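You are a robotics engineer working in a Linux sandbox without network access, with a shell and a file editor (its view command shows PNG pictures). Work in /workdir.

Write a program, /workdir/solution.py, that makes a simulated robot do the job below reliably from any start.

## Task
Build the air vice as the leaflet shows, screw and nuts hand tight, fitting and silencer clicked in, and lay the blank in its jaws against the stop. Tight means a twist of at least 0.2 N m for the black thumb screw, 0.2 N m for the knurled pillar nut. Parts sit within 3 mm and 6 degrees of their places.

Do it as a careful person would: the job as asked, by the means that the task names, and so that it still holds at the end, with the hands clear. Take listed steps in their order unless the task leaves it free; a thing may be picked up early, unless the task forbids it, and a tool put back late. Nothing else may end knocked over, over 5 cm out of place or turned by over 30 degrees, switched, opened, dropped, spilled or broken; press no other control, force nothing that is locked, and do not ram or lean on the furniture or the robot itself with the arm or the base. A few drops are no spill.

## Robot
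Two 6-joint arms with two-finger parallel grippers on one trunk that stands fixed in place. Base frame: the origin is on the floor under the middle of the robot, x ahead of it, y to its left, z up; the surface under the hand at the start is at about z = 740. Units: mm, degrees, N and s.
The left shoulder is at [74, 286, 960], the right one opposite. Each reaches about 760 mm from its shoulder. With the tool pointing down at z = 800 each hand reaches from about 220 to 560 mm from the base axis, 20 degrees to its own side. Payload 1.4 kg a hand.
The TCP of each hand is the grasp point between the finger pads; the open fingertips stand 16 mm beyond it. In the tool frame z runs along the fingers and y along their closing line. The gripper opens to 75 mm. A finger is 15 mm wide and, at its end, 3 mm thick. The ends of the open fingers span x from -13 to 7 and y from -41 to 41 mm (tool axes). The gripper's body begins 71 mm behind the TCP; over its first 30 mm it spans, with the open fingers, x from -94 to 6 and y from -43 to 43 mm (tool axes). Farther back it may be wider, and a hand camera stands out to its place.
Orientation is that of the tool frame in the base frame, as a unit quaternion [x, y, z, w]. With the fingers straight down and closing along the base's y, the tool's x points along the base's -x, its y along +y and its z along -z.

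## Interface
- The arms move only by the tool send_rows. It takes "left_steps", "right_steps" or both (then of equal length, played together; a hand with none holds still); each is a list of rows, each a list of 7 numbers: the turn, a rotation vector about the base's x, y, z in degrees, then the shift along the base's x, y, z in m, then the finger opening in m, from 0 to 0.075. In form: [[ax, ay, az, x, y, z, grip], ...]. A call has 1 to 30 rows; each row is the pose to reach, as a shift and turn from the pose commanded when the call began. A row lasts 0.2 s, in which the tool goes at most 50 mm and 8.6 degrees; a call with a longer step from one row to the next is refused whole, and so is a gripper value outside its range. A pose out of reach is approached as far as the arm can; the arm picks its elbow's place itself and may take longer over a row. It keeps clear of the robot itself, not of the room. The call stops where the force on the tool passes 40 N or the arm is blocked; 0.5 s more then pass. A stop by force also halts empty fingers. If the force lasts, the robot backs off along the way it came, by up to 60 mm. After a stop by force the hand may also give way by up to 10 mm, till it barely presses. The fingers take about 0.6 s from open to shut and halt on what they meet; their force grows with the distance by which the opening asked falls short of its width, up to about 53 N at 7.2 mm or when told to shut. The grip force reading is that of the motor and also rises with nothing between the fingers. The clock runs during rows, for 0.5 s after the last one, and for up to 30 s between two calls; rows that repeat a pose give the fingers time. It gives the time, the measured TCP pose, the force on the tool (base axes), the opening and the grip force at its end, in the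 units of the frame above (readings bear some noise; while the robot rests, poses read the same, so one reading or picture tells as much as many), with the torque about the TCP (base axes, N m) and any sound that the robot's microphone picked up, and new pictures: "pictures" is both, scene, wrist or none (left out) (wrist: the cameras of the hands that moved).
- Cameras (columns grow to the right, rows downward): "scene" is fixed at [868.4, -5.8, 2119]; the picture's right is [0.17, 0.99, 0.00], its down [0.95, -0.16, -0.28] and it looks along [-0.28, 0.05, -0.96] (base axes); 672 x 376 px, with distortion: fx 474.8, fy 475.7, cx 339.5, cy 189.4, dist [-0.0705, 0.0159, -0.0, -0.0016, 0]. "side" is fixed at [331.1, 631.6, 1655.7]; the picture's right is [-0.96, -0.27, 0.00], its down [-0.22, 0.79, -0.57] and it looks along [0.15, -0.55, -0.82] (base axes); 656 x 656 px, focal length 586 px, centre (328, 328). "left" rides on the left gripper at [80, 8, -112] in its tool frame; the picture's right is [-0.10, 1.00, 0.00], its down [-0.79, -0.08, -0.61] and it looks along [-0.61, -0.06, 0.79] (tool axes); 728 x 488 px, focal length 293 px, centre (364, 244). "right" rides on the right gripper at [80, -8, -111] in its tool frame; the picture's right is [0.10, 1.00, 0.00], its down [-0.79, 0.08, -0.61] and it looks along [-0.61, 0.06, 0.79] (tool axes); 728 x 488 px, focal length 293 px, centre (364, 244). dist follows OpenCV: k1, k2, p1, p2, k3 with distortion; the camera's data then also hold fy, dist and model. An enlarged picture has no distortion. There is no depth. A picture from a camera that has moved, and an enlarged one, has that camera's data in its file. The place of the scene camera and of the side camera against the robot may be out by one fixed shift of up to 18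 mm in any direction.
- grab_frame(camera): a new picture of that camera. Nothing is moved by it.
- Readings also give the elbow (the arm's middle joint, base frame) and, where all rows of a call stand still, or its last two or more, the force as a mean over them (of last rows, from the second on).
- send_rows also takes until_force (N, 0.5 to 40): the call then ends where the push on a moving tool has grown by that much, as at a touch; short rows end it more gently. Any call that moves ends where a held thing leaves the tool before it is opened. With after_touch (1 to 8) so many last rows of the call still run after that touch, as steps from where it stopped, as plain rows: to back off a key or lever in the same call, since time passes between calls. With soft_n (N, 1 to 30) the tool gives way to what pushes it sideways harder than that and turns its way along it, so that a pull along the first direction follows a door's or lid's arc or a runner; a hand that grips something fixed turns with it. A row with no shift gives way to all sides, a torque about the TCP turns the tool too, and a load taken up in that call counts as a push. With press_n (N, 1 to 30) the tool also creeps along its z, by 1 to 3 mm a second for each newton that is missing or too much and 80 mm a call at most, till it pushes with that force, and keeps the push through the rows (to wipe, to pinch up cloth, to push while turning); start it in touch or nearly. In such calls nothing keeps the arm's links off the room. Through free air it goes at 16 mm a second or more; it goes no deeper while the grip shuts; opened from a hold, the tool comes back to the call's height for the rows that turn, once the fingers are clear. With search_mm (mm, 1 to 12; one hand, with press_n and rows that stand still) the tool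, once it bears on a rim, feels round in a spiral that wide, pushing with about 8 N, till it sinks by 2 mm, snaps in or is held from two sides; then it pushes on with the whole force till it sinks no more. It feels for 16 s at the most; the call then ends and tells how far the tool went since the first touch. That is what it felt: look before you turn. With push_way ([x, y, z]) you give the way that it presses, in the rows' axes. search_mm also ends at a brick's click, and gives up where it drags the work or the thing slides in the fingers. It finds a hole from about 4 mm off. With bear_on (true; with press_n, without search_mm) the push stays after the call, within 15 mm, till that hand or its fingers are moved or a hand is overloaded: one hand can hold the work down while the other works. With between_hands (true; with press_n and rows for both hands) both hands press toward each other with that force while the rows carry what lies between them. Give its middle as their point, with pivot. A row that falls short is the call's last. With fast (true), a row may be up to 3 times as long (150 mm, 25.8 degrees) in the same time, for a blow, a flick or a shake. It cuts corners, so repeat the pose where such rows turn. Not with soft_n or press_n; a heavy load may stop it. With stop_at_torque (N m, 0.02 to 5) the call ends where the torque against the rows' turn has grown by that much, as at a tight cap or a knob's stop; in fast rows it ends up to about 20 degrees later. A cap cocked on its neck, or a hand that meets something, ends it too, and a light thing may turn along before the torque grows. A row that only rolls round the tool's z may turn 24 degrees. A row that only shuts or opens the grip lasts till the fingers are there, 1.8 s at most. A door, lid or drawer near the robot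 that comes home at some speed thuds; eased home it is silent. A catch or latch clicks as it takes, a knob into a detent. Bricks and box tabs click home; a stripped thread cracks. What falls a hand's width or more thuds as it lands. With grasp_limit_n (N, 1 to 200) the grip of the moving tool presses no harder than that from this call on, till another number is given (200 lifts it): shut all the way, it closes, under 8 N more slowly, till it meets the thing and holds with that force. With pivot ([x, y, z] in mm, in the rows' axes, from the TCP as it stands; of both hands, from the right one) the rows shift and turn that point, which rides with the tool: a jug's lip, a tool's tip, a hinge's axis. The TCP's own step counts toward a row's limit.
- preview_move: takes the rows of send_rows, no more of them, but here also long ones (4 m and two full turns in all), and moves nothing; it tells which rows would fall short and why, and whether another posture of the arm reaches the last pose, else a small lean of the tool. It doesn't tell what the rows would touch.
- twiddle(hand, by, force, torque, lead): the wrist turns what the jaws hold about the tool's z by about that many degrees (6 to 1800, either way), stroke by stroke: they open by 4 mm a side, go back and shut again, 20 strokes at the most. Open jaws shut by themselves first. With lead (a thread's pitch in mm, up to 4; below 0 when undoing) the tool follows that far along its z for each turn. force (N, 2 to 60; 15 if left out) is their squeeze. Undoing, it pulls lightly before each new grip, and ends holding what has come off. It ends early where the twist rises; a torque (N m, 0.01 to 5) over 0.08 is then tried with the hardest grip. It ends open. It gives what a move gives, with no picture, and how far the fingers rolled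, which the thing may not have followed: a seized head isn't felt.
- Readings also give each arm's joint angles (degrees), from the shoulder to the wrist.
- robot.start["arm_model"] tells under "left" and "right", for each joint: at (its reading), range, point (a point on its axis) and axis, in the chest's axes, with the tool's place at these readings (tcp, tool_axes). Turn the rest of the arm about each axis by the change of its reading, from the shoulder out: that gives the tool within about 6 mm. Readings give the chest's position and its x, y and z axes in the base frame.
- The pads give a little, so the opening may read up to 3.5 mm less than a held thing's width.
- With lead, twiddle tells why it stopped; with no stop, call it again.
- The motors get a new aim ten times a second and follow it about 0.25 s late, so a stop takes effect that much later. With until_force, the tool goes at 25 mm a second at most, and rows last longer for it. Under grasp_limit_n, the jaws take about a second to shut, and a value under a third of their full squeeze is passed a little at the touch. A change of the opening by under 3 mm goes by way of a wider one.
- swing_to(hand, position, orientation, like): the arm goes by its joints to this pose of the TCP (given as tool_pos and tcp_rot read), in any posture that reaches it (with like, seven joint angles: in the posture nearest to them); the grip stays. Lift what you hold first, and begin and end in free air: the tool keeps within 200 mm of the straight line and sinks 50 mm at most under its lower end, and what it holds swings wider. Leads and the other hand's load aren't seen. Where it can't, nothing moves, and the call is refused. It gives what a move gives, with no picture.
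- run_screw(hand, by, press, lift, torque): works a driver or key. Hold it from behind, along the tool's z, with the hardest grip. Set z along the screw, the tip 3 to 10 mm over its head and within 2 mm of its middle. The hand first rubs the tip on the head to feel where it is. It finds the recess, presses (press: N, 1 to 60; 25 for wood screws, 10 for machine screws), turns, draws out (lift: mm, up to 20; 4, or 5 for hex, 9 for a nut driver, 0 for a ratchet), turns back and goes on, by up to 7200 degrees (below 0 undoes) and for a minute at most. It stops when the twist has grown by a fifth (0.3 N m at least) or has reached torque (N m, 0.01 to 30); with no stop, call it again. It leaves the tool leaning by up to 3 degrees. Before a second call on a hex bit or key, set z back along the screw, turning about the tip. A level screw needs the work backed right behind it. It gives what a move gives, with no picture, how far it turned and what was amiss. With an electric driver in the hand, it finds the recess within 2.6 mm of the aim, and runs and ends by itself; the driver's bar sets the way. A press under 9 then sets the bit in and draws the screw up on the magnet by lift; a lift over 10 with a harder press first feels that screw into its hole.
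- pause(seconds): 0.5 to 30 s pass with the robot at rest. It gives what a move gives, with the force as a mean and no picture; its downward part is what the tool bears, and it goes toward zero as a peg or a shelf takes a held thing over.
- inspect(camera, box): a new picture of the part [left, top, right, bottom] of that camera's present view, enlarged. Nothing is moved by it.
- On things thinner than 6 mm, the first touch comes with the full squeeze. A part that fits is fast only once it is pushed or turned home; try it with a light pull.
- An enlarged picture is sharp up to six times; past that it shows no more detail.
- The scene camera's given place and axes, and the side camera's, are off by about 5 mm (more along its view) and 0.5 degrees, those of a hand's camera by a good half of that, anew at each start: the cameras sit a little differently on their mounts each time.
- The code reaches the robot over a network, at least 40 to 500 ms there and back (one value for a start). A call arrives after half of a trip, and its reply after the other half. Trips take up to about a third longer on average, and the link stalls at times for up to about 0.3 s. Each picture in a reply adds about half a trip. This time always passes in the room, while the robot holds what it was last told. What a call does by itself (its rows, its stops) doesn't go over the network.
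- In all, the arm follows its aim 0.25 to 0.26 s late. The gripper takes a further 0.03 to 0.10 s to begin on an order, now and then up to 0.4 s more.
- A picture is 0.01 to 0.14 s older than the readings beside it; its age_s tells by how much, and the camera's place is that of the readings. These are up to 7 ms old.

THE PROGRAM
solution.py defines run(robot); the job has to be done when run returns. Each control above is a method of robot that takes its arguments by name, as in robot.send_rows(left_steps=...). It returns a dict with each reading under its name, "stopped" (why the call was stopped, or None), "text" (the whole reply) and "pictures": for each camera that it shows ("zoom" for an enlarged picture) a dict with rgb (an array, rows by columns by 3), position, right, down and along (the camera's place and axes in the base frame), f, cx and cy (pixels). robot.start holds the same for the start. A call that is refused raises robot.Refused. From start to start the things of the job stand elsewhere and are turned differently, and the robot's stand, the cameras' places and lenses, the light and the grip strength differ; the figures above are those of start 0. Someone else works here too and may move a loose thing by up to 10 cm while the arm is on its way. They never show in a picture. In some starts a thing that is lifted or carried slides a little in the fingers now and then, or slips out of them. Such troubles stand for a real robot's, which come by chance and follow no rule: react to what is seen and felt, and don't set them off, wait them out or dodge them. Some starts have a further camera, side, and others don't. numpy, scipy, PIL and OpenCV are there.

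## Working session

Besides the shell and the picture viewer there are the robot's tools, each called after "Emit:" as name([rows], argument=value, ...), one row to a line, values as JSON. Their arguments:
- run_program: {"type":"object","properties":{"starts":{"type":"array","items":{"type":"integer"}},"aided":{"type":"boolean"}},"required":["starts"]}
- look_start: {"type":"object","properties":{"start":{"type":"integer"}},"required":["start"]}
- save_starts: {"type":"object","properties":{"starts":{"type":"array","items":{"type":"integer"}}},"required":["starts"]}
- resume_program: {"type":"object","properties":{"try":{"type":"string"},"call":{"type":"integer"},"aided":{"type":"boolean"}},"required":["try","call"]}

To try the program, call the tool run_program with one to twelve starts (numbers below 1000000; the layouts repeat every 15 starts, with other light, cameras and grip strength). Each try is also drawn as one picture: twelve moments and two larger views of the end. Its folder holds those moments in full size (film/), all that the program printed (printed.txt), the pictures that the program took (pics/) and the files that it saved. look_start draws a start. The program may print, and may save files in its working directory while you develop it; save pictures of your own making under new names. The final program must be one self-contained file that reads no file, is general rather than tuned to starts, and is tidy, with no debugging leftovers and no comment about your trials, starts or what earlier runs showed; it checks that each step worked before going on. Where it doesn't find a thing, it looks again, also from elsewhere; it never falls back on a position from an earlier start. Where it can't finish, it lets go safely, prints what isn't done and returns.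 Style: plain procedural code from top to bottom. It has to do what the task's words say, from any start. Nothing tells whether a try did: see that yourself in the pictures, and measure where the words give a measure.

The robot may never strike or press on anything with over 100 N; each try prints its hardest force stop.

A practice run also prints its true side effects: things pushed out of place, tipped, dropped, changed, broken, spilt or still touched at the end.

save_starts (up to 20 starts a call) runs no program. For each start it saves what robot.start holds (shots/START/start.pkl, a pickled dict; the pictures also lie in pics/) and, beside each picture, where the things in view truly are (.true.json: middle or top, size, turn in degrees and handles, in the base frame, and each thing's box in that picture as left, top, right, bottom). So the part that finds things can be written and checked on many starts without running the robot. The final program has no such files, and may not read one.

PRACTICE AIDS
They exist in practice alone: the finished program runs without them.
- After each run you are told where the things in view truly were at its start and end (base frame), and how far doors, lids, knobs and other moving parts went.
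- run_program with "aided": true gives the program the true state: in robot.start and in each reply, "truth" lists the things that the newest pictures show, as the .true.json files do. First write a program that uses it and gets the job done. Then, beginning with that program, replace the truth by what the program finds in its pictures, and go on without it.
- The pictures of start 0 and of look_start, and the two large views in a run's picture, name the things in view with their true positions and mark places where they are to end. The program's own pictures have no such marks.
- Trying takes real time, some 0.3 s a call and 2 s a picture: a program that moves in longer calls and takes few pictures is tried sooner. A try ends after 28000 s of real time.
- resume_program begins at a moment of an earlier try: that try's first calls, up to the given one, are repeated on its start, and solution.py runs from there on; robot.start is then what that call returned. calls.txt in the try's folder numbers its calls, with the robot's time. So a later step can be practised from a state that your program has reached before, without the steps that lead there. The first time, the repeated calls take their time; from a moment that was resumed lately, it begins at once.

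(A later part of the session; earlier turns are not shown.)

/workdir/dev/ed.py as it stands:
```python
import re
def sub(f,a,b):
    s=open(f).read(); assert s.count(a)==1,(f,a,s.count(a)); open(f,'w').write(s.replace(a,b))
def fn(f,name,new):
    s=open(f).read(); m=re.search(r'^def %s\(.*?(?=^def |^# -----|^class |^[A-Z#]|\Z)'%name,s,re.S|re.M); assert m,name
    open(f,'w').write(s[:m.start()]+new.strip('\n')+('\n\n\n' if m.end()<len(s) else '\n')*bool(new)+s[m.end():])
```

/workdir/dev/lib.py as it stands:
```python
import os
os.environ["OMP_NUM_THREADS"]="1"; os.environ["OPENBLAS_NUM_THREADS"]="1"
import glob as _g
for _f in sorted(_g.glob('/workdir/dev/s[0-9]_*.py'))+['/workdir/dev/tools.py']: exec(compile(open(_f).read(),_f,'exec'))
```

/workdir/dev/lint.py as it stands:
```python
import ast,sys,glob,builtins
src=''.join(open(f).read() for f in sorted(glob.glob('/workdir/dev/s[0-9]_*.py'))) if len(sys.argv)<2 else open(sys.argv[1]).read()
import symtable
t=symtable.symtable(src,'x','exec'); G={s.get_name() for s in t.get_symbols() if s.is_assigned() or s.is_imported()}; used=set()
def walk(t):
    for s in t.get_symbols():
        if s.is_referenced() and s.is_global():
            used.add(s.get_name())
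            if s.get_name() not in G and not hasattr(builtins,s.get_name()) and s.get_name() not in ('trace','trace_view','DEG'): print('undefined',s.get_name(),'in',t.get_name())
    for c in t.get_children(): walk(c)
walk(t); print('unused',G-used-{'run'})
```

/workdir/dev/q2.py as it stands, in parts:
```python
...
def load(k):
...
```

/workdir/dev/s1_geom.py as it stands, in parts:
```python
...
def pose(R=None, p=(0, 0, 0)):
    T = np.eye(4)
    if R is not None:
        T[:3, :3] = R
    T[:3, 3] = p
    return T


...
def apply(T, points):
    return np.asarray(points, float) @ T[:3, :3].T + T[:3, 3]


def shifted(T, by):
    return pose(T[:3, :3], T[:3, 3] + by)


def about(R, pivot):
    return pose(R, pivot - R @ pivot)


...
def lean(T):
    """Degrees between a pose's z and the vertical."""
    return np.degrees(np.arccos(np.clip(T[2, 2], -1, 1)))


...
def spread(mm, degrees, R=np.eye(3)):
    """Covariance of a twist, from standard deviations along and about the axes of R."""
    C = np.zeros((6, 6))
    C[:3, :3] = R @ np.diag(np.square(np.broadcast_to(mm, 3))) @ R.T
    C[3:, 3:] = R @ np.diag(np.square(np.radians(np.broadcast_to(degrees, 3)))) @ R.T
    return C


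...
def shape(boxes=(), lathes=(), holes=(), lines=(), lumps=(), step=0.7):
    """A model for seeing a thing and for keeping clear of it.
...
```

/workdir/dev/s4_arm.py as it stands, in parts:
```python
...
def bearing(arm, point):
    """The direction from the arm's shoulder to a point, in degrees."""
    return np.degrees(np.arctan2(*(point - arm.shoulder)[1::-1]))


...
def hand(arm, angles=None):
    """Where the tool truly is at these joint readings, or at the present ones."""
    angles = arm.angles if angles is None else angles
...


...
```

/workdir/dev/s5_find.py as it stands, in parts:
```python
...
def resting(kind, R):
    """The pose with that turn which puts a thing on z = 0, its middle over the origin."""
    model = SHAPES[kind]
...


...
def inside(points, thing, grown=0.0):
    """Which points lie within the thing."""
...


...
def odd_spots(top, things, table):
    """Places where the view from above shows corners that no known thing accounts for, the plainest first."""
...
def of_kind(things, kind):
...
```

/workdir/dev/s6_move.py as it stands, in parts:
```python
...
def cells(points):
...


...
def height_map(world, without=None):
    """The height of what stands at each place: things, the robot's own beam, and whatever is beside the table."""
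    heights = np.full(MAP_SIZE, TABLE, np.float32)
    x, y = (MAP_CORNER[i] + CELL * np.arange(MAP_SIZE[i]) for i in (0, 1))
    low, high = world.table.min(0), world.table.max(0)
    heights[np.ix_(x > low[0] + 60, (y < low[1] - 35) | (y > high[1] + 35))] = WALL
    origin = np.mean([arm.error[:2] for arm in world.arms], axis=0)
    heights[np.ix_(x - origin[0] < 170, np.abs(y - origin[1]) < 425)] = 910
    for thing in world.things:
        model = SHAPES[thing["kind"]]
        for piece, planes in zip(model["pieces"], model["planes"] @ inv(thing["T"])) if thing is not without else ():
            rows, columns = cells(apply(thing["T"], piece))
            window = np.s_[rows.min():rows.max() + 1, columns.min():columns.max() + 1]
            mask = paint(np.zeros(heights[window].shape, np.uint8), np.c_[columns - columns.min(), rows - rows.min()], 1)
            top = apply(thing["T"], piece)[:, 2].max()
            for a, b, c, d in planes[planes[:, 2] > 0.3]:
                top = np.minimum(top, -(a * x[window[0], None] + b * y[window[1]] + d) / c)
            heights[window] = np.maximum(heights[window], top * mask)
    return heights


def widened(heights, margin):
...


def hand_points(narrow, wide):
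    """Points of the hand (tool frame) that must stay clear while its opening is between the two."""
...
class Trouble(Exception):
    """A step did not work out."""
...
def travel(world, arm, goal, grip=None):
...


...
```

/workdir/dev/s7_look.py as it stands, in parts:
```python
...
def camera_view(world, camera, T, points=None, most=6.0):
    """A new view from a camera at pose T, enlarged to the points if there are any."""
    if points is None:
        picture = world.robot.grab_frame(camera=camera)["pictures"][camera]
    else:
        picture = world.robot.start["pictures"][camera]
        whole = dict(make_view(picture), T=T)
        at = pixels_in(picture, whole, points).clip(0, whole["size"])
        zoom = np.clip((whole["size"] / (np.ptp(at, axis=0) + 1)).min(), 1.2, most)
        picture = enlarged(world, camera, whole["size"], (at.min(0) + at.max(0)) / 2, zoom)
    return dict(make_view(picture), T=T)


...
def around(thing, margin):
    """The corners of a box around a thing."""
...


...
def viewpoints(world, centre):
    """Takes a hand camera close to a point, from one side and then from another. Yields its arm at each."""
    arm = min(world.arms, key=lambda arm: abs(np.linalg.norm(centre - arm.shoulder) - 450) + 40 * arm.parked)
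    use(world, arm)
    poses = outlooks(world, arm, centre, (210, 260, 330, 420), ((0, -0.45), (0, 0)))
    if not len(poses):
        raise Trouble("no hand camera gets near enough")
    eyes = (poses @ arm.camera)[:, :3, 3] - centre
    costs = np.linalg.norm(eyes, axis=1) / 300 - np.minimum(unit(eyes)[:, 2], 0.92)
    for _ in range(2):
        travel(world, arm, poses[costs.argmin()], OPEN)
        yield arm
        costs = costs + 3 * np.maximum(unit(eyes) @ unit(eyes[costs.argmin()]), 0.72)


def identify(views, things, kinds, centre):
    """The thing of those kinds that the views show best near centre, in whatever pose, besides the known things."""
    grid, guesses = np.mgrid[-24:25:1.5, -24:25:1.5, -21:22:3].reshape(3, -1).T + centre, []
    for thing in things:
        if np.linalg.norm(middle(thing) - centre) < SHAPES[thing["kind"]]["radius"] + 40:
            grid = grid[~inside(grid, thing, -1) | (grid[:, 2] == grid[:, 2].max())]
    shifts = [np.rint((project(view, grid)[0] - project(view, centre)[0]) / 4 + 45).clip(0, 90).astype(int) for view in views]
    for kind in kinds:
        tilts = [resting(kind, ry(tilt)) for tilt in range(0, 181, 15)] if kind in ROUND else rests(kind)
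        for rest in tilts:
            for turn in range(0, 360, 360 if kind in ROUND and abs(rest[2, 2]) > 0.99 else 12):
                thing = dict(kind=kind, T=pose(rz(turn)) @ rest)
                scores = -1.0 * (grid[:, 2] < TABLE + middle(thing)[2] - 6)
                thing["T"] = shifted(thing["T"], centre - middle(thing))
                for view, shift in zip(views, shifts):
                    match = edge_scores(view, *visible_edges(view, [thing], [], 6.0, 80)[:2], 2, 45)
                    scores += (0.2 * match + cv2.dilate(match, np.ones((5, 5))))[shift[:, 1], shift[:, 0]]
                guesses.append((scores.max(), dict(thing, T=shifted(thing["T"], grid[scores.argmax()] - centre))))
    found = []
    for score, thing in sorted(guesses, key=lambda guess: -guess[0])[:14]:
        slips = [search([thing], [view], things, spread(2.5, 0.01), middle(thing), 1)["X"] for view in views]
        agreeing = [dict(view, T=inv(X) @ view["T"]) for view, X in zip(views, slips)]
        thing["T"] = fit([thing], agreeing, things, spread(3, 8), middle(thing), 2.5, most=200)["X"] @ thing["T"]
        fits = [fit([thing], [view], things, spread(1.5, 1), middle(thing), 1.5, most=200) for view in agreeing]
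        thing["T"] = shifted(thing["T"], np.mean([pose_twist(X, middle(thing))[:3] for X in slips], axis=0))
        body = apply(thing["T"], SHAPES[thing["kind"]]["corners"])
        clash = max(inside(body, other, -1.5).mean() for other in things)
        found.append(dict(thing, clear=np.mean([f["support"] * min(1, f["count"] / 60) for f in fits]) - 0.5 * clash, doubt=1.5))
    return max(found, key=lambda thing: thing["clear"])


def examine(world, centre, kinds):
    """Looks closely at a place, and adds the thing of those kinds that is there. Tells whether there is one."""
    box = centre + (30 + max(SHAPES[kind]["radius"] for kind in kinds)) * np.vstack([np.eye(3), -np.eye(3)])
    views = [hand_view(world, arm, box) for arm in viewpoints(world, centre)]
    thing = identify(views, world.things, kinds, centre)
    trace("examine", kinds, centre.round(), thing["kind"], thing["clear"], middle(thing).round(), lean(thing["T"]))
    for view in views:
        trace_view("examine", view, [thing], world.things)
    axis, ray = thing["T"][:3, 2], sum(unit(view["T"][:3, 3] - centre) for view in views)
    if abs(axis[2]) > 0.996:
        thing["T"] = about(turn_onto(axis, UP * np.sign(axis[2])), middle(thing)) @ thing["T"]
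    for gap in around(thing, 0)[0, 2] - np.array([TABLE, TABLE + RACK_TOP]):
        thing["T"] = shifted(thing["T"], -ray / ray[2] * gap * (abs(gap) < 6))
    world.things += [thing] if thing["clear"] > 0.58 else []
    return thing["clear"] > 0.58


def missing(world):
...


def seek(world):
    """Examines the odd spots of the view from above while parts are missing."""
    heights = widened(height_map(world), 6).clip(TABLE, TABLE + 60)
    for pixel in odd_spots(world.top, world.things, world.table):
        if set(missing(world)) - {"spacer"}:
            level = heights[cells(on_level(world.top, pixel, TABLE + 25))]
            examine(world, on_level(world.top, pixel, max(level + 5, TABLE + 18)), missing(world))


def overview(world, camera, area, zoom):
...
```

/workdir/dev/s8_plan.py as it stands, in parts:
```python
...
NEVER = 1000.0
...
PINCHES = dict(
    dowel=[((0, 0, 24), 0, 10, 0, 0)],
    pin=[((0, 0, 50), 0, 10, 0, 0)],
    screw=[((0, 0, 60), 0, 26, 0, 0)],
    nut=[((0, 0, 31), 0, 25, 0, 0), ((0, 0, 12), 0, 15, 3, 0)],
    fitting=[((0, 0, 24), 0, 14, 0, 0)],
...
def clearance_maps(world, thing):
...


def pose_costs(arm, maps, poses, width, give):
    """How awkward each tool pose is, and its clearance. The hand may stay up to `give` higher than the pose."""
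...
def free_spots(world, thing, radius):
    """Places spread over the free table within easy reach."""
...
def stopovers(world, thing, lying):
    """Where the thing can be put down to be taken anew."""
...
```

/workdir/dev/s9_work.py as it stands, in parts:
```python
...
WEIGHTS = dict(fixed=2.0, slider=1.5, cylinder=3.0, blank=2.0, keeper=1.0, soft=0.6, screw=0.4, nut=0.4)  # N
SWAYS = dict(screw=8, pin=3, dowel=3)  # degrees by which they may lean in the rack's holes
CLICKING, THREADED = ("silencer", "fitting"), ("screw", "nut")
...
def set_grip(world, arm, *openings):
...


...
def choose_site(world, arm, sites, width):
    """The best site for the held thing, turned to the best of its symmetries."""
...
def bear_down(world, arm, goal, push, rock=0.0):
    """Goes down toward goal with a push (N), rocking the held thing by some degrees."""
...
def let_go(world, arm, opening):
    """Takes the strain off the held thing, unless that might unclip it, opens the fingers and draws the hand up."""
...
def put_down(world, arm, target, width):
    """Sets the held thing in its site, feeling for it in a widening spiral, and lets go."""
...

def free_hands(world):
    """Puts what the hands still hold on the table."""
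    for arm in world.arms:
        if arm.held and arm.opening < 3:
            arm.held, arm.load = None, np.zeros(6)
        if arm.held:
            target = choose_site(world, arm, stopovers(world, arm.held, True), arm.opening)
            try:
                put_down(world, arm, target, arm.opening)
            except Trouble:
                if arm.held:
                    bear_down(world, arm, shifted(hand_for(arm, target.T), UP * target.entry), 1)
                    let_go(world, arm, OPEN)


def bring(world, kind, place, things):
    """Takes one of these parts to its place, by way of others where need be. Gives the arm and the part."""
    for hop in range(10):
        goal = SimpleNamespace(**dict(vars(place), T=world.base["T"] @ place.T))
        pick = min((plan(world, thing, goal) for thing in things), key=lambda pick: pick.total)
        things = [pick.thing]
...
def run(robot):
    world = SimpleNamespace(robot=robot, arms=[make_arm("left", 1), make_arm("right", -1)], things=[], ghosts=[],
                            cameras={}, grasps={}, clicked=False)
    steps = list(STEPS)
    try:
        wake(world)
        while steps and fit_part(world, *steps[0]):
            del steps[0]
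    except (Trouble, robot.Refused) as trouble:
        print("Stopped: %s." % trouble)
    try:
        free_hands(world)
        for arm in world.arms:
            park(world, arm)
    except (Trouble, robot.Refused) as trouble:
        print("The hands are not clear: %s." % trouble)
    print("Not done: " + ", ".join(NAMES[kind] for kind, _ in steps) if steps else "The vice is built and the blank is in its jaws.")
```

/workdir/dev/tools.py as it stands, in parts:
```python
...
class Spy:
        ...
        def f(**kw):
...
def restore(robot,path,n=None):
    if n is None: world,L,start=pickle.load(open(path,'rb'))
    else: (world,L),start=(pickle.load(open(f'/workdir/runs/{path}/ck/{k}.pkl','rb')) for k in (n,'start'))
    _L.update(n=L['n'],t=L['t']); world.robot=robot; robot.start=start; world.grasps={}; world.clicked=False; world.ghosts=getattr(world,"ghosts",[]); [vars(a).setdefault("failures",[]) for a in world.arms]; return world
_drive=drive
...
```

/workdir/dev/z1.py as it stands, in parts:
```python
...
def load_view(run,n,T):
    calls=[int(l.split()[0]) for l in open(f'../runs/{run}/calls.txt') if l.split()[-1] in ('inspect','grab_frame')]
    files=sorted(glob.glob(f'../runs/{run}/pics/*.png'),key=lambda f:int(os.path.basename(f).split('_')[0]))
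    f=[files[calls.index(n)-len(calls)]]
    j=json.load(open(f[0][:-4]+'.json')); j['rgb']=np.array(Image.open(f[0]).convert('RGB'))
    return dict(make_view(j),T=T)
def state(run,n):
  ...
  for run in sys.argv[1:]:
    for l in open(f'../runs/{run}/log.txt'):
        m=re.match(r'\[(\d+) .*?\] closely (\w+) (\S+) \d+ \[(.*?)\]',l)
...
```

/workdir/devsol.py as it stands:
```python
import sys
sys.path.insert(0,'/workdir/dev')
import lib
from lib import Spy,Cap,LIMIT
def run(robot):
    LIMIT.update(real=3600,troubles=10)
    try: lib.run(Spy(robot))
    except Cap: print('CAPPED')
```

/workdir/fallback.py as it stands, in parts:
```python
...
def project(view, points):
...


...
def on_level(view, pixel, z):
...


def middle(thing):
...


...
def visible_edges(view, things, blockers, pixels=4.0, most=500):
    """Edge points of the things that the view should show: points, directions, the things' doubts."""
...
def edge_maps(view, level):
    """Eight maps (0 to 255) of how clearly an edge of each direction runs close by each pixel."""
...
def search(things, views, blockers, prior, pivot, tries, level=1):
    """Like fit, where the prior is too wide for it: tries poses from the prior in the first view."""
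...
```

```bash
cd /workdir/dev; cat > /tmp/e.py <<'E'
from ed import *
sub('s7_look.py','''def identify(views, things, kinds, centre):''','''def clash(thing, other):
    """The share of a thing that would lie in the solid of another."""
    model = SHAPES[thing["kind"]]
    body = apply(thing["T"], np.vstack([0.6 * piece + 0.4 * centre for piece, centre in zip(model["pieces"], model["centres"])]))
    within, local = inside(body, other, -1), apply(inv(other["T"]), body)
    for x, y, _, radius in SHAPES[other["kind"]]["holes"]:
        within &= np.linalg.norm(local[:, :2] - (x, y), axis=1) > radius + 1
    return within.mean()


def discount(view, thing, things):
    """Weakens a known thing's edges in the view's coarse maps."""
    X = search([thing], [view], things, spread(2, 0.5), middle(thing), 1)["X"]
    weights = np.ones(edge_maps(view, 2).shape[1:], np.float32)
    for pixel in project(view, apply(X, visible_edges(view, [thing], things, 4.0, 9999)[0]))[0] / 4:
        cv2.circle(weights, np.rint(pixel).astype(int), 3, 0.2, -1)
    edge_maps(view, 2)[:] = edge_maps(view, 2) * weights


def identify(views, things, kinds, centre):''')
sub('s7_look.py','''            grid = grid[~inside(grid, thing, -1) | (grid[:, 2] == grid[:, 2].max())]
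''','''            grid = grid[~inside(grid, thing, -1) | (grid[:, 2] == grid[:, 2].max())]
            for view in views:
                discount(view, thing, things)
''')
sub('s7_look.py','''        body = apply(thing["T"], SHAPES[thing["kind"]]["corners"])
        clash = max(inside(body, other, -1.5).mean() for other in things)
        found.append(dict(thing, clear=np.mean([f["support"] * min(1, f["count"] / 60) for f in fits]) - 0.5 * clash, doubt=1.5))
''','''        whole = [len(visible_edges(view, [thing], [], most=200)[0]) for view in views]
        clear = np.mean([f["support"] * min(1, f["count"] / max(0.5 * count, 60)) for f, count in zip(fits, whole)])
        found.append(dict(thing, clear=clear - 0.6 * sum(clash(thing, other) for other in things), doubt=1.5))
''')
sub('s7_look.py','''    if not len(poses):
        raise Trouble("no hand camera gets near enough")
''','')
sub('s7_look.py','''    for _ in range(2):
        travel(world, arm, poses[costs.argmin()], OPEN)''','''    for _ in poses[:2]:
        travel(world, arm, poses[costs.argmin()], OPEN)''')
sub('s7_look.py','''    thing = identify(views, world.things, kinds, centre)
''','''    if not views:
        return False
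    thing = identify(views, world.things, kinds, centre)
''')
fn('s7_look.py','seek','''def seek(world):
    """Examines the odd spots of the view from above while parts are missing, those last that have shown nothing before."""
    heights = widened(height_map(world), 6).clip(TABLE, TABLE + 60)
    levels = [(pixel, heights[cells(on_level(world.top, pixel, TABLE + 25))]) for pixel in odd_spots(world.top, world.things, world.table)]
    spots = [on_level(world.top, pixel, max(level + 5, TABLE + 18)) for pixel, level in levels]
    for spot in sorted(spots, key=lambda spot: sum(np.linalg.norm(spot - other) < 15 for other in world.barren)):
        if set(missing(world)) - {"spacer"} and not examine(world, spot, missing(world)):
            world.barren.append(spot)
''')
sub('s9_work.py','things=[], ghosts=[],\n                            cameras={}','things=[], ghosts=[],\n                            barren=[], cameras={}')
sub('tools.py','world.ghosts=getattr(world,"ghosts",[]);','world.ghosts=getattr(world,"ghosts",[]); world.barren=getattr(world,"barren",[]);')
E
PYTHONPATH=. python3 /tmp/e.py; cat > z2.py <<'E'
from z1 import *
# re-runs identify for the examine lines of runs
for run in sys.argv[1:]:
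    run,_,upto=run.partition(':')
    calls=[int(l.split()[0]) for l in open(f'../runs/{run}/calls.txt') if l.split()[-1] in ('inspect','grab_frame')]
    for l in open(f'../runs/{run}/log.txt'):
        m=re.match(r"\[(\d+) .*?\] examine (\[.*?\]) \[(.*?)\] (\w+) (\S+) \[(.*?)\] (\S+)",l)
        if not m or upto and int(m[1])>int(upto): continue
        n=int(m[1]); views=[]
        for k in calls[calls.index(n)-1:calls.index(n)+1]:
            w=state(run,k); arm=[a for a in w.arms if not a.parked][0]; views.append(load_view(run,k,hand(arm)@arm.camera))
        t=time.time(); th=identify(views,w.things,eval(m[2]),np.array(m[3].split(),float))
        print(run[-2:],n,m[4],m[5],m[6],'->',th['kind'],'%.2f'%th['clear'],middle(th).round(),round(lean(th['T'])),'%.0fs'%(time.time()-t))
E
grep -l "examine" ../runs/03[0-9]*/log.txt ../runs/040*/log.txt | tr '\n' ' '; python3 z2.py 040_start34:200 040_start30 040_start36 040_start39
```

```text
../runs/032_start24/log.txt ../runs/032_start29/log.txt ../runs/036_start0/log.txt ../runs/036_start4/log.txt ../runs/040_start30/log.txt ../runs/040_start34/log.txt ../runs/040_start39/log.txt 34 43 silencer 0.84  406. -245.  755. -> silencer 0.81 [ 408. -246.  752.] 1 3s
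34 134 screw 0.35  906. -511.  771. -> screw 0.35 [ 907. -511.  771.] 75 2s
34 138 screw 0.31  514. -309.  791. -> screw 0.22 [ 491. -321.  788.] 89 4s
34 142 screw 0.24  543. -551.  746. -> screw 0.27 [ 581. -529.  753.] 91 4s
34 149 screw 0.35 785. 760. 755. -> screw 0.35 [785. 760. 755.] 75 4s
34 156 screw 0.72  497. -154.  755. -> screw 0.76 [ 458. -127.  775.] 22 4s
34 178 screw 0.38  916. -514.  768. -> screw 0.38 [ 916. -514.  768.] 76 4s
34 182 screw 0.34  512. -317.  794. -> screw 0.20 [ 527. -318.  775.] 57 6s
34 186 screw 0.27  551. -542.  779. -> screw 0.27 [ 579. -528.  754.] 91 4s
34 193 screw 0.37 805. 761. 752. -> screw 0.34 [782. 760. 753.] 70 5s
34 200 screw 0.76  496. -157.  755. -> screw 0.77 [ 458. -127.  775.] 22 4s
30 46 silencer 0.79  352. -268.  743. -> silencer 0.71 [ 350. -269.  749.] 97 4s
39 41 dowel 0.92 412.  34. 757. -> dowel 0.92 [412.  34. 757.] 0 3s
39 139 screw 0.83  414. -308.  772. -> screw 0.83 [ 414. -308.  772.] 1 3s
```

```bash
cd /workdir/dev; cat q2.py; cat > /tmp/e.py <<'E'
from ed import *
sub('s9_work.py','SWAYS = dict(screw=8,','SWAYS = dict(screw=11,')
fn('s8_plan.py','grasps','''def rougher(kind, G, point, width, slide):
    """Grasps that end up much like G once the fingers have squared the thing, with their extra costs."""
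    model = SHAPES[kind]
    if kind in ROUND:
        turns = [(G[:3, :3] @ rz(skew), 4 + abs(skew) / 20) for skew in range(-90, 91, 15) if abs(G[2, 2]) < 0.5]
        return [(pose(R, model["middle"] - R @ PAD), extra) for R, extra in turns if np.ptp(model["corners"] @ R[:, 1]) < width + 18]
    found = [(shifted(about(rz(skew), point) @ G, slide * share), abs(skew) / 6 + np.linalg.norm(slide * share) / 8)
             for skew in range(-40, 41, 10) for share in ((-1, 0, 1) if slide.any() else (0,))]
    wide = hand_points(OPEN, OPEN)
    return [(T, extra) for T, extra in found if extra and not inside(apply(T, wide), dict(kind=kind, T=np.eye(4)), 3.5).any()]


def grasps(kind):
    """The ways to hold a thing: tool pose in its frame, width, cost, and rougher ways that end up much the same."""
    found, thing = [], dict(kind=kind, T=np.eye(4))
    for (point, turn, width, cost, room), flip in itertools.product(PINCHES[kind], (0,) if kind in ROUND else (0, 180)):
        snug, point = hand_points(width + 3, width + 9), np.array(point, float)
        for tilt in range(-180, 180, 5 if kind in ROUND else 10):
            R = rz(turn + flip) @ ry(-tilt) @ DOWN
            G = pose(R, point - R @ PAD)
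            if not inside(apply(G, snug), thing, 1.2).any():
                found.append(SimpleNamespace(G=G, width=width, cost=cost, rough=rougher(kind, G, point, width, rz(turn)[:, 0] * room)))
    return found
''')
fn('s9_work.py','free_hands','''def free_hands(world):
    """Puts what the hands still hold on the table, in any pose if need be."""
    for arm in world.arms:
        if arm.held and arm.opening < 3:
            arm.held, arm.load = None, np.zeros(6)
        if arm.held:
            target = choose_site(world, arm, stopovers(world, arm.held, True), arm.opening)
            with contextlib.suppress(Trouble):
                if target.cost < NEVER:
                    put_down(world, arm, target, arm.opening)
        if arm.held:
            spot = min(free_spots(world, None, 45), key=lambda spot: abs(np.linalg.norm(spot - arm.shoulder) - 470))
            T = pose(rz(bearing(arm, spot)) @ ry(-10) @ DOWN, spot)
            lowest = min(apply(T @ arm.held["in_hand"], SHAPES[arm.held["kind"]]["corners"])[:, 2].min() - TABLE, -17)
            travel(world, arm, shifted(T, UP * (10 - lowest)))
            bear_down(world, arm, shifted(T, -UP * lowest), 0)
            let_go(world, arm, OPEN)
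        if arm.grip < arm.opening - 1:
            set_grip(world, arm, arm.opening + 8)
''')
E
PYTHONPATH=. python3 /tmp/e.py; python3 q2.py 11 fitting; tail -5 log.txt | cut -c1-150
```

```text
from lib import *
def trace(*a): pass
import lib; lib.trace=trace
def load(k):
    if k in (0,8,11,14):
        n=38 if k==11 else 37
        w=pickle.load(open(f'../runs/031_start{k}/ck/{n}.pkl','rb'))[0]
        D,_=pickle.load(open(f'../runs/031_start{k}/D.pkl','rb'))
        for c,vs in D:
            near=min(w.things,key=lambda t:np.linalg.norm(middle(t)-c)); kind=near['kind'] if k!=8 else 'nut'
            if k==8 or (kind=='silencer' and k!=11):
                if k!=8: forget(w,near)
                t=identify(vs,w.things,[kind],c)
                if k!=8: t['T'][2,3]+=TABLE-around(t,0)[0,2]
                w.things.append(t)
        if k==11:
            t=of_kind(w.things,'fitting')[0]; t['T']=pose(rz(180),(206,-353,TABLE))@resting('fitting',ry(92))
    elif k in (12,13): w=pickle.load(open(sorted(glob.glob(f'../runs/029_start{k}/ck/4?.pkl'))[0],'rb'))[0]
    else:
        things,tb,_=pickle.load(open(f'W{k}.pkl','rb'))
        w=SimpleNamespace(arms=[make_arm('left',1),make_arm('right',-1)],things=things,table=tb,base=things[0])
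    w.grasps={}
    for a in w.arms: a.local=np.eye(4); a.failures=[]
    return w
def chain(w,k,only=None):
    out=[]
    for kind,place in STEPS:
        goal=SimpleNamespace(**dict(vars(place),T=w.base['T']@place.T)); things=[t for t in of_kind(w.things,kind) if not t.get('home')]; s=kind+':'; t0=time.time()
        thing=things[0]
        for hop in range(6) if only is None or kind in only else ():
            p=min((plan(w,t,goal) for t in things),key=lambda p:p.total); thing=p.thing; things=[thing]
            if p.total>=NEVER: s+=' NEVER%s'%middle(thing)[:2].round(); break
            forget(w,thing); p.arm.held=thing; thing['in_hand']=inv(p.T)@thing['T']
            if p.rough: thing['in_hand']=about((nearest_alike(kind,inv(p.G),thing['in_hand'])@inv(thing['in_hand']))[:3,:3],PAD)@thing['in_hand']
            t=choose_site(w,p.arm,p.sites,p.width); H=hand_for(p.arm,t.T); p.arm.held=None; thing['T']=settled(kind,t.T) if kind in ROUND and not t.entry else t.T; w.things.append(thing)
            s+=' %s%s%.0f/%.0f>%.0f'%(p.arm.name[0],'~'*p.rough,p.cost,180-lean(p.T),180-lean(H))+('=%.0f'%t.cost if t.final else '(%.0f)'%lean(t.T))
            if t.final: break
        thing.update(T=shifted(goal.T,-UP*THREAD*(kind in THREADED)),home=True)
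        if only is None or kind in only:
            if kind in THREADED: a,poses,op=best_stroke(w,thing); s+=' S%s%d/%.0f'%(a.name[0],len(poses)*5-5,180-lean(poses[0]))
            out.append(s+(' %.0fs'%(time.time()-t0) if time.time()-t0>8 else ''))
    print(k,'; '.join(out),flush=True)
if __name__=='__main__':
    only=[a for a in sys.argv[1:] if not a.isdigit()] or None
    for k in [int(a) for a in sys.argv[1:] if a.isdigit()]: chain(load(k),k,only)
11 fitting: NEVER[ 206. -353.]tail: cannot open 'log.txt' for reading: No such file or directory
```

```bash
cd /workdir/dev; cat > /tmp/a.py <<'E'
from q2 import *
w=load(11); t=of_kind(w.things,'fitting')[0]; arm=w.arms[1]
print(middle(t),t['T'][:3,2],arm.error[:3],w.table.min(0),[ (o['kind'],middle(o).round()) for o in w.things if np.linalg.norm(middle(o)-middle(t))<110 and o is not t])
r=of_kind(w.things,'rack')[0]; print(around(r,0)[[0,-1]])
w.things=[o for o in w.things if o['kind'] in ('rack','pin','spacer','fitting','base')]
maps=clearance_maps(w,t); c=middle(t)
for width in (14,28):
  best={}
  for az in range(0,360,30):
    for tl in range(0,46,5):
        for roll in range(-180,180,15):
            R=rz(az)@ry(tl)@rz(-az)@rz(roll)@DOWN; T=pose(R,c-R@PAD)
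            co,lv=pose_costs(arm,maps,T[None],width,4.0)
            if co[0]<best.get(roll,(999,))[0]: best[roll]=(round(co[0],1),az,tl,int(lv[0]))
  print(width,best)
E
PYTHONPATH=. python3 /tmp/a.py | sed 's/np.float64//g; s/array//g'
```

```text
Traceback (most recent call last):
  File "/tmp/a.py", line 1, in <module>
    from q2 import *
  File "/workdir/dev/q2.py", line 1, in <module>
    from lib import *
  File "/workdir/dev/lib.py", line 4, in <module>
    for _f in sorted(_g.glob('/workdir/dev/s[0-9]_*.py'))+['/workdir/dev/tools.py']: exec(compile(open(_f).read(),_f,'exec'))
                                                                                     ~~~~^^^^^^^^^^^^^^^^^^^^^^^^^^^^^^^^^^^^
  File "/workdir/dev/s1_geom.py", line 11, in <module>
    import cv2
ModuleNotFoundError: No module named 'cv2'
```

```bash
cd /workdir/dev; python3 - < /tmp/a.py | sed 's/np.float64//g; s/array//g'; python3 - <<'E'
import cv2,glob
f=sorted(glob.glob('/workdir/runs/031_start11/o/*survey*'))[0]; im=cv2.imread(f); print(im.shape)
E
ls ../runs/031_start11/o | head -20
```

```text
[ 206.   -353.    747.62] [-1.    0.   -0.03] [ 8.93 -0.21  0.95] [ 188. -758.  740.] [('rack', ([ 293., -388.,  755.])), ('pin', ([ 263., -368.,  777.]))]
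[[ 232.88 -526.31  738.93]
 [ 352.97 -250.43  769.49]]
14 {90: ((4.9), 0, 20, 1), 75: ((7.4), 30, 20, 0)}
28 {}
(904, 2104, 3)
0014_1_survey.jpg
```

```bash
cd /workdir/dev; cat > /tmp/a.py <<'E'
from q2 import *
w=load(11); t=of_kind(w.things,'fitting')[0]; c=middle(t)
print([(o['kind'],middle(o).round()) for o in w.things if o['kind'] in ('spacer','silencer')])
for keep in (('rack','pin','spacer','fitting','base'),('rack','spacer','fitting','base')):
  w.things=[o for o in w.things if o['kind'] in keep]; maps=clearance_maps(w,t)
  for arm in w.arms:
    best={}
    G=list(itertools.product(range(0,360,10),np.arange(0,66,2.5),range(-180,180,10)))
    Rs=np.array([rz(az)@ry(tl)@rz(-az)@rz(roll)@DOWN for az,tl,roll in G])
    T=np.array([pose(R,c+2*UP-R@PAD) for R in Rs]); co,lv=pose_costs(arm,maps,T,28,4.0)
    for g,x,l,R in zip(G,co,lv,Rs):
        if x<best.get(g[2],(999,))[0]: best[g[2]]=(round(x,1),g[0],g[1],int(l),'slope %d'%np.degrees(np.arcsin(R[2,1])))
    print(len(keep),arm.name,dict(sorted(best.items())))
E
python3 - < /tmp/a.py | sed 's/np.float64//g; s/array//g'; python3 - <<'E'
import cv2,glob
im=cv2.imread('/workdir/runs/031_start11/o/0014_1_survey.jpg'); cv2.imwrite('/workdir/v/m.png',im[:420,250:950])
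E
```

```text
[('spacer', ([ 327., -500.,  763.])), ('silencer', ([ 268., -459.,  763.]))]
5 left {}
5 right {70: ((7.7), 40, (25.0), 0, 'slope 12'), 90: ((7.7), 0, (20.0), 0, 'slope 20')}
4 left {}
4 right {-90: ((7.7), 0, (20.0), 0, 'slope -20'), -80: ((7.7), 10, (20.0), 0, 'slope -19'), -70: ((7.4), 340, (20.0), 0, 'slope -15'), -60: ((6.4), 330, (22.5), 0, 'slope -11'), 60: ((6.4), 30, (22.5), 0, 'slope 11'), 70: ((7.4), 20, (20.0), 0, 'slope 15'), 80: ((7.7), 350, (20.0), 0, 'slope 19'), 90: ((7.7), 0, (20.0), 0, 'slope 20')}
```

View /workdir/v/m.png

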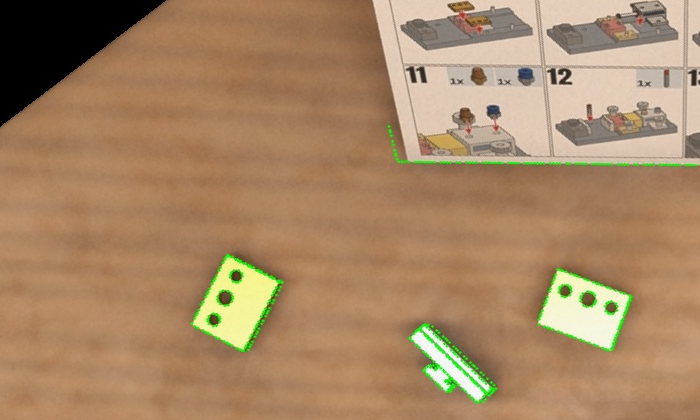

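```bash
cd /workdir; python3 - <<'E'
import cv2,glob
im=cv2.imread('/workdir/runs/031_start11/o/0014_1_survey.jpg'); cv2.imwrite('/workdir/v/m.png',cv2.resize(im[-340:,1440:2080],None,fx=1.3,fy=1.3))
E
```

```text
(no output)
```

View /workdir/v/m.png

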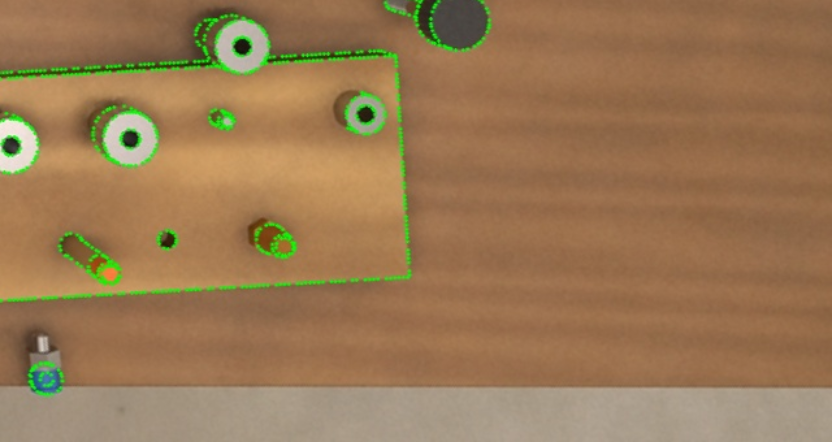

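```bash
cd /workdir/dev; python3 - <<'E'
from ed import *
sub('s6_move.py','x - origin[0] < 170','x - origin[0] < 167')
sub('s8_plan.py','4 + abs(skew) / 20) for skew','4 + abs(skew) / 20 + 12 * abs(G[2, 2])) for skew')
sub('s8_plan.py','model["middle"] - R @ PAD), extra)','model["middle"] - 1.25 * R @ PAD), extra)')
sub('q2.py',"resting('fitting',ry(92))","resting('fitting',ry(90))")
E
time python3 q2.py 11 fitting; time python3 q2.py 0 silencer; python3 q2.py 8 nut;  python3 lint.py; cd ..; cp devsol.py solution.py
```

```text
11 fitting: r~20/20>20(90) l1/35>55=1 15s
0 silencer: r0/5>5(90) l2/50>40=1 15s
8 nut: l0/25>25=0 Sl110/35 12s; nut: l0/24>35=0 Sl105/50 9s; nut: l0/30>30=0 Sl220/0; nut: r0/30>30=0 Sl220/10
unused {'PLATE'}
real	0m15.886s
user	0m10.738s
sys	0m0.760s

real	0m19.570s
user	0m12.809s
sys	0m0.109s
```

Emit:
run_program(starts=[41,38,49,45])

```text
start 41: the program ran to its end; ended at 1618 s after 785 calls; force stops 0; side effects: none; picture: runs/041_start41/film.png
truly, at the start (base frame, mm): short dowel pin middle [512.0, -262.0, 755.0], turned 59.0 degrees; short dowel pin middle [460.0, -470.0, 755.0], turned -87.0 degrees; fixed jaw middle [251.0, 208.0, 756.0], turned -8.0 degrees; sliding jaw middle [343.0, 312.0, 756.0], turned -158.0 degrees; keeper strip middle [530.0, 247.0, 745.0], turned -27.0 degrees; stepped soft jaw middle [490.0, 115.0, 760.0], turned -44.0 degrees; keeper strip middle [526.0, 34.0, 745.0], turned -110.0 degrees; stepped soft jaw middle [313.0, 89.0, 760.0], turned 163.0 degrees; air cylinder middle [453.0, -377.0, 761.0], turned -89.0 degrees; rod guard middle [592.0, -399.0, 758.0], turned 178.0 degrees; orange tipped stop pin middle [257.0, -369.0, 777.0], turned -87.0 degrees; trial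 blank middle [537.0, -495.0, 750.0], turned -151.0 degrees; black thumb screw middle [369.0, -526.0, 773.0], turned -14.0 degrees; knurled pillar nut middle [267.0, -201.0, 758.0], turned 90.0 degrees; knurled pillar nut middle [310.0, -330.0, 774.0], turned -87.0 degrees; knurled pillar nut middle [314.0, -384.0, 774.0], turned -87.0 degrees
truly, at the end (base frame, mm): short dowel pin middle [411.0, 16.0, 763.0], turned 124.0 degrees; short dowel pin middle [359.0, 16.0, 763.0], turned -10.0 degrees; fixed jaw middle [386.0, 11.0, 778.0], turned -90.0 degrees; sliding jaw middle [385.0, -103.0, 778.0], turned 90.0 degrees; keeper strip middle [340.0, -112.0, 773.0], turned 90.0 degrees; stepped soft jaw middle [385.0, -10.0, 782.0], turned -90.0 degrees; keeper strip middle [430.0, -113.0, 773.0], turned -90.0 degrees; stepped soft jaw middle [385.0, -81.0, 782.0], turned 90.0 degrees; air cylinder middle [384.0, -168.0, 783.0], turned -90.0 degrees; rod guard middle [384.0, -143.0, 780.0], turned -90.0 degrees; orange tipped stop pin middle [257.0, -369.0, 777.0], turned -87.0 degrees; trial blank middle [537.0, -495.0, 750.0], turned -151.0 degrees; black thumb screw middle [385.0, 16.0, 785.0], turned -95.0 degrees; knurled pillar nut middle [333.0, -192.0, 797.0], turned 18.0 degrees; knurled pillar nut middle [333.0, -113.0, 797.0], turned -55.0 degrees; knurled pillar nut middle [437.0, -192.0, 797.0], turned 157.0 degrees
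While fitting the air cylinder: the cylinder is not where it was.
While fitting the silencer: the silencer is not to be seen in the hand.
While fitting the fitting: the fitting is out of reach.
While fitting the fitting: the fitting is out of reach.
While fitting the fitting: the fingers have landed on something beside the fitting.
While fitting the fitting: the fitting is out of reach.
While fitting the fitting: the fitting is out of reach.
While fitting the fitting: the fitting is out of reach.
While fitting the fitting: the fitting is out of reach.
While fitting the fitting: the fitting is out of reach.
While fitting the fitting: the fitting is out of reach.
CAPPED

start 38: the program ran to its end; ended at 1810 s after 764 calls; force stops 0; side effects: none; picture: runs/041_start38/film.png
truly, at the start (base frame, mm): short dowel pin middle [425.0, 197.0, 755.0], turned 72.0 degrees; short dowel pin middle [385.0, 93.0, 755.0], turned 159.0 degrees; fixed jaw middle [492.0, 394.0, 756.0], turned 151.0 degrees; sliding jaw middle [394.0, 434.0, 756.0], turned 47.0 degrees; keeper strip middle [652.0, 467.0, 745.0], turned -65.0 degrees; stepped soft jaw middle [574.0, 365.0, 760.0], turned 164.0 degrees; keeper strip middle [723.0, 120.0, 745.0], turned -11.0 degrees; stepped soft jaw middle [532.0, 522.0, 760.0], turned 162.0 degrees; air cylinder middle [621.0, -79.0, 761.0], turned -24.0 degrees; rod guard middle [625.0, -233.0, 758.0], turned -46.0 degrees; orange tipped stop pin middle [407.0, -133.0, 777.0], turned -90.0 degrees; trial blank middle [749.0, -219.0, 750.0], turned 6.0 degrees; black thumb screw middle [510.0, -334.0, 773.0], turned -42.0 degrees; knurled pillar nut middle [467.0, -5.0, 767.0], turned -75.0 degrees; knurled pillar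 nut middle [472.0, -64.0, 774.0], turned 3.0 degrees; knurled pillar nut middle [455.0, -125.0, 774.0], turned 144.0 degrees
truly, at the end (base frame, mm): short dowel pin middle [509.0, 266.0, 763.0], turned -36.0 degrees; short dowel pin middle [561.0, 266.0, 763.0], turned -171.0 degrees; fixed jaw middle [535.0, 261.0, 778.0], turned -90.0 degrees; sliding jaw middle [535.0, 147.0, 778.0], turned 90.0 degrees; keeper strip middle [580.0, 137.0, 773.0], turned -90.0 degrees; stepped soft jaw middle [536.0, 240.0, 782.0], turned -90.0 degrees; keeper strip middle [490.0, 137.0, 773.0], turned 90.0 degrees; stepped soft jaw middle [535.0, 169.0, 782.0], turned 90.0 degrees; air cylinder middle [535.0, 82.0, 783.0], turned -90.0 degrees; rod guard middle [535.0, 109.0, 780.0], turned -90.0 degrees; orange tipped stop pin middle [573.0, 205.0, 781.0], turned 0.0 degrees; trial blank middle [536.0, 205.0, 807.0], turned 0.0 degrees; black thumb screw middle [535.0, 266.0, 785.0], turned 139.0 degrees; knurled pillar nut middle [587.0, 58.0, 797.0], turned -168.0 degrees; knurled pillar nut middle [587.0, 137.0, 797.0], turned -1.0 degrees; knurled pillar nut middle [483.0, 137.0, 797.0], turned -124.0 degrees
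The vice is built and the blank is in its jaws.

start 49: the program ran to its end; ended at 2576 s after 1212 calls; force stops 4, the hardest at 40 N; side effects: vice base was pushed out of place; picture: runs/041_start49/film.png
truly, at the start (base frame, mm): short dowel pin middle [442.0, 180.0, 755.0], turned -12.0 degrees; short dowel pin middle [412.0, -280.0, 755.0], turned 172.0 degrees; fixed jaw middle [452.0, 259.0, 756.0], turned -88.0 degrees; sliding jaw middle [544.0, 388.0, 756.0], turned 28.0 degrees; keeper strip middle [715.0, 261.0, 745.0], turned -96.0 degrees; stepped soft jaw middle [578.0, 296.0, 760.0], turned 76.0 degrees; keeper strip middle [775.0, 366.0, 745.0], turned -97.0 degrees; stepped soft jaw middle [480.0, 537.0, 760.0], turned -108.0 degrees; air cylinder middle [673.0, -136.0, 761.0], turned -62.0 degrees; rod guard middle [753.0, 59.0, 758.0], turned -149.0 degrees; orange tipped stop pin middle [457.0, -183.0, 777.0], turned -90.0 degrees; trial blank middle [651.0, -322.0, 750.0], turned -144.0 degrees; black thumb screw middle [572.0, -314.0, 773.0], turned -153.0 degrees; knurled pillar nut middle [453.0, -96.0, 774.0], turned -46.0 degrees; knurled pillar nut middle [496.0, -155.0, 774.0], turned -90.0 degrees; knurled pillar nut middle [457.0, -224.0, 774.0], turned -147.0 degrees
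truly, at the end (base frame, mm): short dowel pin middle [431.0, 75.0, 763.0], turned 6.0 degrees; short dowel pin middle [407.0, 29.0, 763.0], turned -106.0 degrees; fixed jaw middle [423.0, 49.0, 778.0], turned -27.0 degrees; sliding jaw middle [524.0, -4.0, 778.0], turned 152.0 degrees; keeper strip middle [555.0, 31.0, 773.0], turned -28.0 degrees; stepped soft jaw middle [442.0, 40.0, 782.0], turned -27.0 degrees; keeper strip middle [512.0, -48.0, 773.0], turned 152.0 degrees; stepped soft jaw middle [505.0, 7.0, 782.0], turned 152.0 degrees; air cylinder middle [582.0, -35.0, 783.0], turned -28.0 degrees; rod guard middle [557.0, -21.0, 780.0], turned 152.0 degrees; orange tipped stop pin middle [491.0, 56.0, 781.0], turned -31.0 degrees; trial blank middle [473.0, 24.0, 807.0], turned -118.0 degrees; black thumb screw middle [419.0, 52.0, 785.0], turned -90.0 degrees; knurled pillar nut middle [558.0, 37.0, 797.0], turned 73.0 degrees; knurled pillar nut middle [627.0, 0.0, 797.0], turned -22.0 degrees; knurled pillar nut middle [579.0, -91.0, 797.0], turned 118.0 degrees
While fitting the thumb screw: stopped in row 3 (left hand): the force on the tool passed its limit at 40 N (the readings are from after the stop); the commanded pose is now the measured one.
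While fitting the pillar nut: stopped in row 3 (left hand): the force on the tool passed its limit at 40 N (the readings are from after the stop); the commanded pose is now the measured one.
While fitting the pillar nut: the nut does not come tight.
While fitting the pillar nut: stopped in row 4 (right hand): the force on the tool passed its limit at 40 N (the readings are from after the stop); the commanded pose is now the measured one.
While fitting the pillar nut: the nut does not come tight.
While fitting the pillar nut: stopped in row 4 (right hand): the force on the tool passed its limit at 40 N (the readings are from after the stop); the commanded pose is now the measured one.
While fitting the stop pin: the pin does not go into its place.
The vice is built and the blank is in its jaws.

start 45: the program ran to its end; ended at 2516 s after 1160 calls; force stops 0; side effects: none; picture: runs/041_start45/film.png
truly, at the start (base frame, mm): short dowel pin middle [357.0, 159.0, 755.0], turned -155.0 degrees; short dowel pin middle [409.0, -347.0, 755.0], turned -2.0 degrees; fixed jaw middle [532.0, 367.0, 756.0], turned -94.0 degrees; sliding jaw middle [423.0, 464.0, 756.0], turned 27.0 degrees; keeper strip middle [719.0, 88.0, 745.0], turned -103.0 degrees; stepped soft jaw middle [542.0, 437.0, 760.0], turned 138.0 degrees; keeper strip middle [665.0, 305.0, 745.0], turned 150.0 degrees; stepped soft jaw middle [604.0, 498.0, 760.0], turned 176.0 degrees; air cylinder middle [592.0, -68.0, 761.0], turned -96.0 degrees; rod guard middle [572.0, -204.0, 758.0], turned -74.0 degrees; orange tipped stop pin middle [407.0, -133.0, 777.0], turned -90.0 degrees; trial blank middle [737.0, -74.0, 750.0], turned 75.0 degrees; black thumb screw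 middle [546.0, -319.0, 773.0], turned 86.0 degrees; knurled pillar nut middle [463.0, -43.0, 774.0], turned -90.0 degrees; knurled pillar nut middle [463.0, -97.0, 774.0], turned -90.0 degrees; knurled pillar nut middle [463.0, -151.0, 774.0], turned -90.0 degrees
truly, at the end (base frame, mm): short dowel pin middle [561.0, 266.0, 763.0], turned -132.0 degrees; short dowel pin middle [509.0, 266.0, 763.0], turned 12.0 degrees; fixed jaw middle [535.0, 261.0, 778.0], turned -90.0 degrees; sliding jaw middle [535.0, 147.0, 778.0], turned 90.0 degrees; keeper strip middle [490.0, 137.0, 773.0], turned 90.0 degrees; stepped soft jaw middle [536.0, 241.0, 782.0], turned -90.0 degrees; keeper strip middle [580.0, 138.0, 773.0], turned -92.0 degrees; stepped soft jaw middle [534.0, 169.0, 782.0], turned 90.0 degrees; air cylinder middle [534.0, 81.0, 783.0], turned -90.0 degrees; rod guard middle [535.0, 108.0, 780.0], turned -90.0 degrees; orange tipped stop pin middle [574.0, 205.0, 781.0], turned -11.0 degrees; trial blank middle [538.0, 205.0, 807.0], turned -180.0 degrees; black thumb screw middle [535.0, 266.0, 785.0], turned -111.0 degrees; knurled pillar nut middle [587.0, 137.0, 797.0], turned -82.0 degrees; knurled pillar nut middle [587.0, 58.0, 797.0], turned -93.0 degrees; knurled pillar nut middle [483.0, 58.0, 797.0], turned 66.0 degrees
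While fitting the sliding jaw: the slider is not where it was.
While fitting the pillar nut: stopped in row 11 (right hand): the held thing left the tool; the commanded pose is now the measured one.
While fitting the silencer: the fingers missed the silencer.
While fitting the silencer: stopped in row 11 (right hand): the held thing left the tool; the commanded pose is now the measured one.
While fitting the blank: the blank does not sit right.
While fitting the blank: the blank does not sit right.
The vice is built and the blank is in its jaws.
```

```bash
cd /workdir; cat > dev/S <<'E'
#!/bin/bash
for r in "$@"; do echo "== $r"; grep -E "TROUBLE|DONE" /workdir/runs/$r/log.txt | sed -E 's/^\[([0-9]+) [0-9]+s [0-9]+r\]/\1/; s/stopped in row [0-9]+ \((.)[a-z]* hand\): the/\1/' | cut -c1-48 | tr '\n' ';' | sed 's/TROUBLE/T/g; s/DONE //g; s/ the / /g'; echo; done
E
chmod +x dev/S; dev/S 041_start49 041_start45 041_start41; n=$(grep -m1 "TROUBLE" runs/041_start49/log.txt | sed -E 's/^\[([0-9]+).*/\1/'); W=100 dev/G 041_start49 $((n-12)) $((n+32)) alight bearings
```

```text
== 041_start49
64 dowel;87 dowel;104 fixed;175 T l force on tool passed its limit;215 screw;231 slider;265 keeper;301 keeper;321 cylinder;438 nut;523 T l force on tool passed its limit;565 T nut does not come tight;631 nut;718 nut;758 T r force on tool passed its limit;829 T nut does not come tight;876 T r force on tool passed its limit;907 nut;925 soft;944 soft;989 guard;1044 silencer;1061 fitting;1129 T pin does not go into its place;1191 pin;1210 blank;
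== 041_start45
64 dowel;98 dowel;117 fixed;191 screw;194 T slider is not where it was;225 slider;253 keeper;305 keeper;324 cylinder;408 nut;495 nut;504 T r held thing left tool; comm;582 nut;656 nut;673 soft;689 soft;722 guard;741 T fingers missed silencer;764 T r held thing left tool; comm;805 silencer;822 fitting;842 pin;955 T blank does not sit right;1062 T blank does not sit right;1158 blank;
== 041_start41
62 dowel;81 dowel;104 fixed;162 screw;189 slider;209 keeper;226 keeper;232 T cylinder is not where it was;269 cylinder;326 nut;381 nut;435 nut;509 nut;532 soft;552 soft;572 guard;593 T silencer is not to be seen in th;637 silencer;637 T fitting is out of reach;655 T fitting is out of reach;676 T fingers have landed on something;695 T fitting is out of reach;713 T fitting is out of reach;731 T fitting is out of reach;749 T fitting is out of reach;767 T fitting is out of reach;785 T fitting is out of reach;
164 turned 130 26.00 [-1.1 -2. -3.5] -0.08 [-11.8 -1.2 1.]
164 left 2.99 True
166 turned 130 26.00 [-1. -1.5 -1.5] -0.03 [-7.4 -0.4 0.6]
166 left 2.53 True
168 turned 130 26.00 [-0.9 -1.1 0.7] -0.03 [-8.7 0.4 1.8]
168 left 2.08 True
170 turned 130 26.00 [-0.8 -1.6 -1.6] -0.06 [-2.7 -0.1 1.8]
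170 left 1.63 True
172 turned 130 26.00 [-0.8 -1.6 -7.] -0.04 [-7.3 -0.8 0.]
172 left 1.18 True
174 turned 130 26.00 [-0.8 -1.7 -0.2] -0.01 [-8.6 -0.4 0.9]
174 left 0.73 True
175 STOPPED stopped in row 3 (left hand): the force on the tool passed its limit at 40 N (the readin
175 TROUBLE stopped in row 3 (left hand): the force on the tool passed its limit at 40 N (the readin
187 group base 0.86 0 [-0.01 0.21 -0. -0. 0.01 0.07]
187 group rack 0.95 0 [0.02 0.03 0. -0. -0. 0.02]
187 stroke left 130 tilt 35.00 44 0.73
190 vice 0.91 561 [0.01 -0.17 0. 0. 0. -0.06]
194 turned 130 26.00 [-0.9 -1.4 -1.8] -0.06 [-2. -0.5 0.6]
194 left 0.28 True
197 twist 15.00 0.02 [1.7 1.1 2.7]
198 twist 15.00 -0.03 [2.2 0.8 2.6]
199 twist 15.00 -0.04 [2.6 -0.2 2.5]
200 twist 15.00 0.02 [2.6 -1.1 2.3]
201 twist 15.00 0.02 [2.2 -1.8 2.3]
202 twist 15.00 0.02 [1.9 -1.6 2.2]
203 twist 15.00 0.21 [1.1 -2.1 2.]
204 twist 8.57 0.43 [0.2 -1.7 2.3]
205 twist 2.50 0.35 [-0.1 -1.5 2.3]
206 twist 3.57 0.38 [-0.7 -0.8 2.2]
207 twist 0.36 0.24 [-0.5 -0.7 2.4]
```

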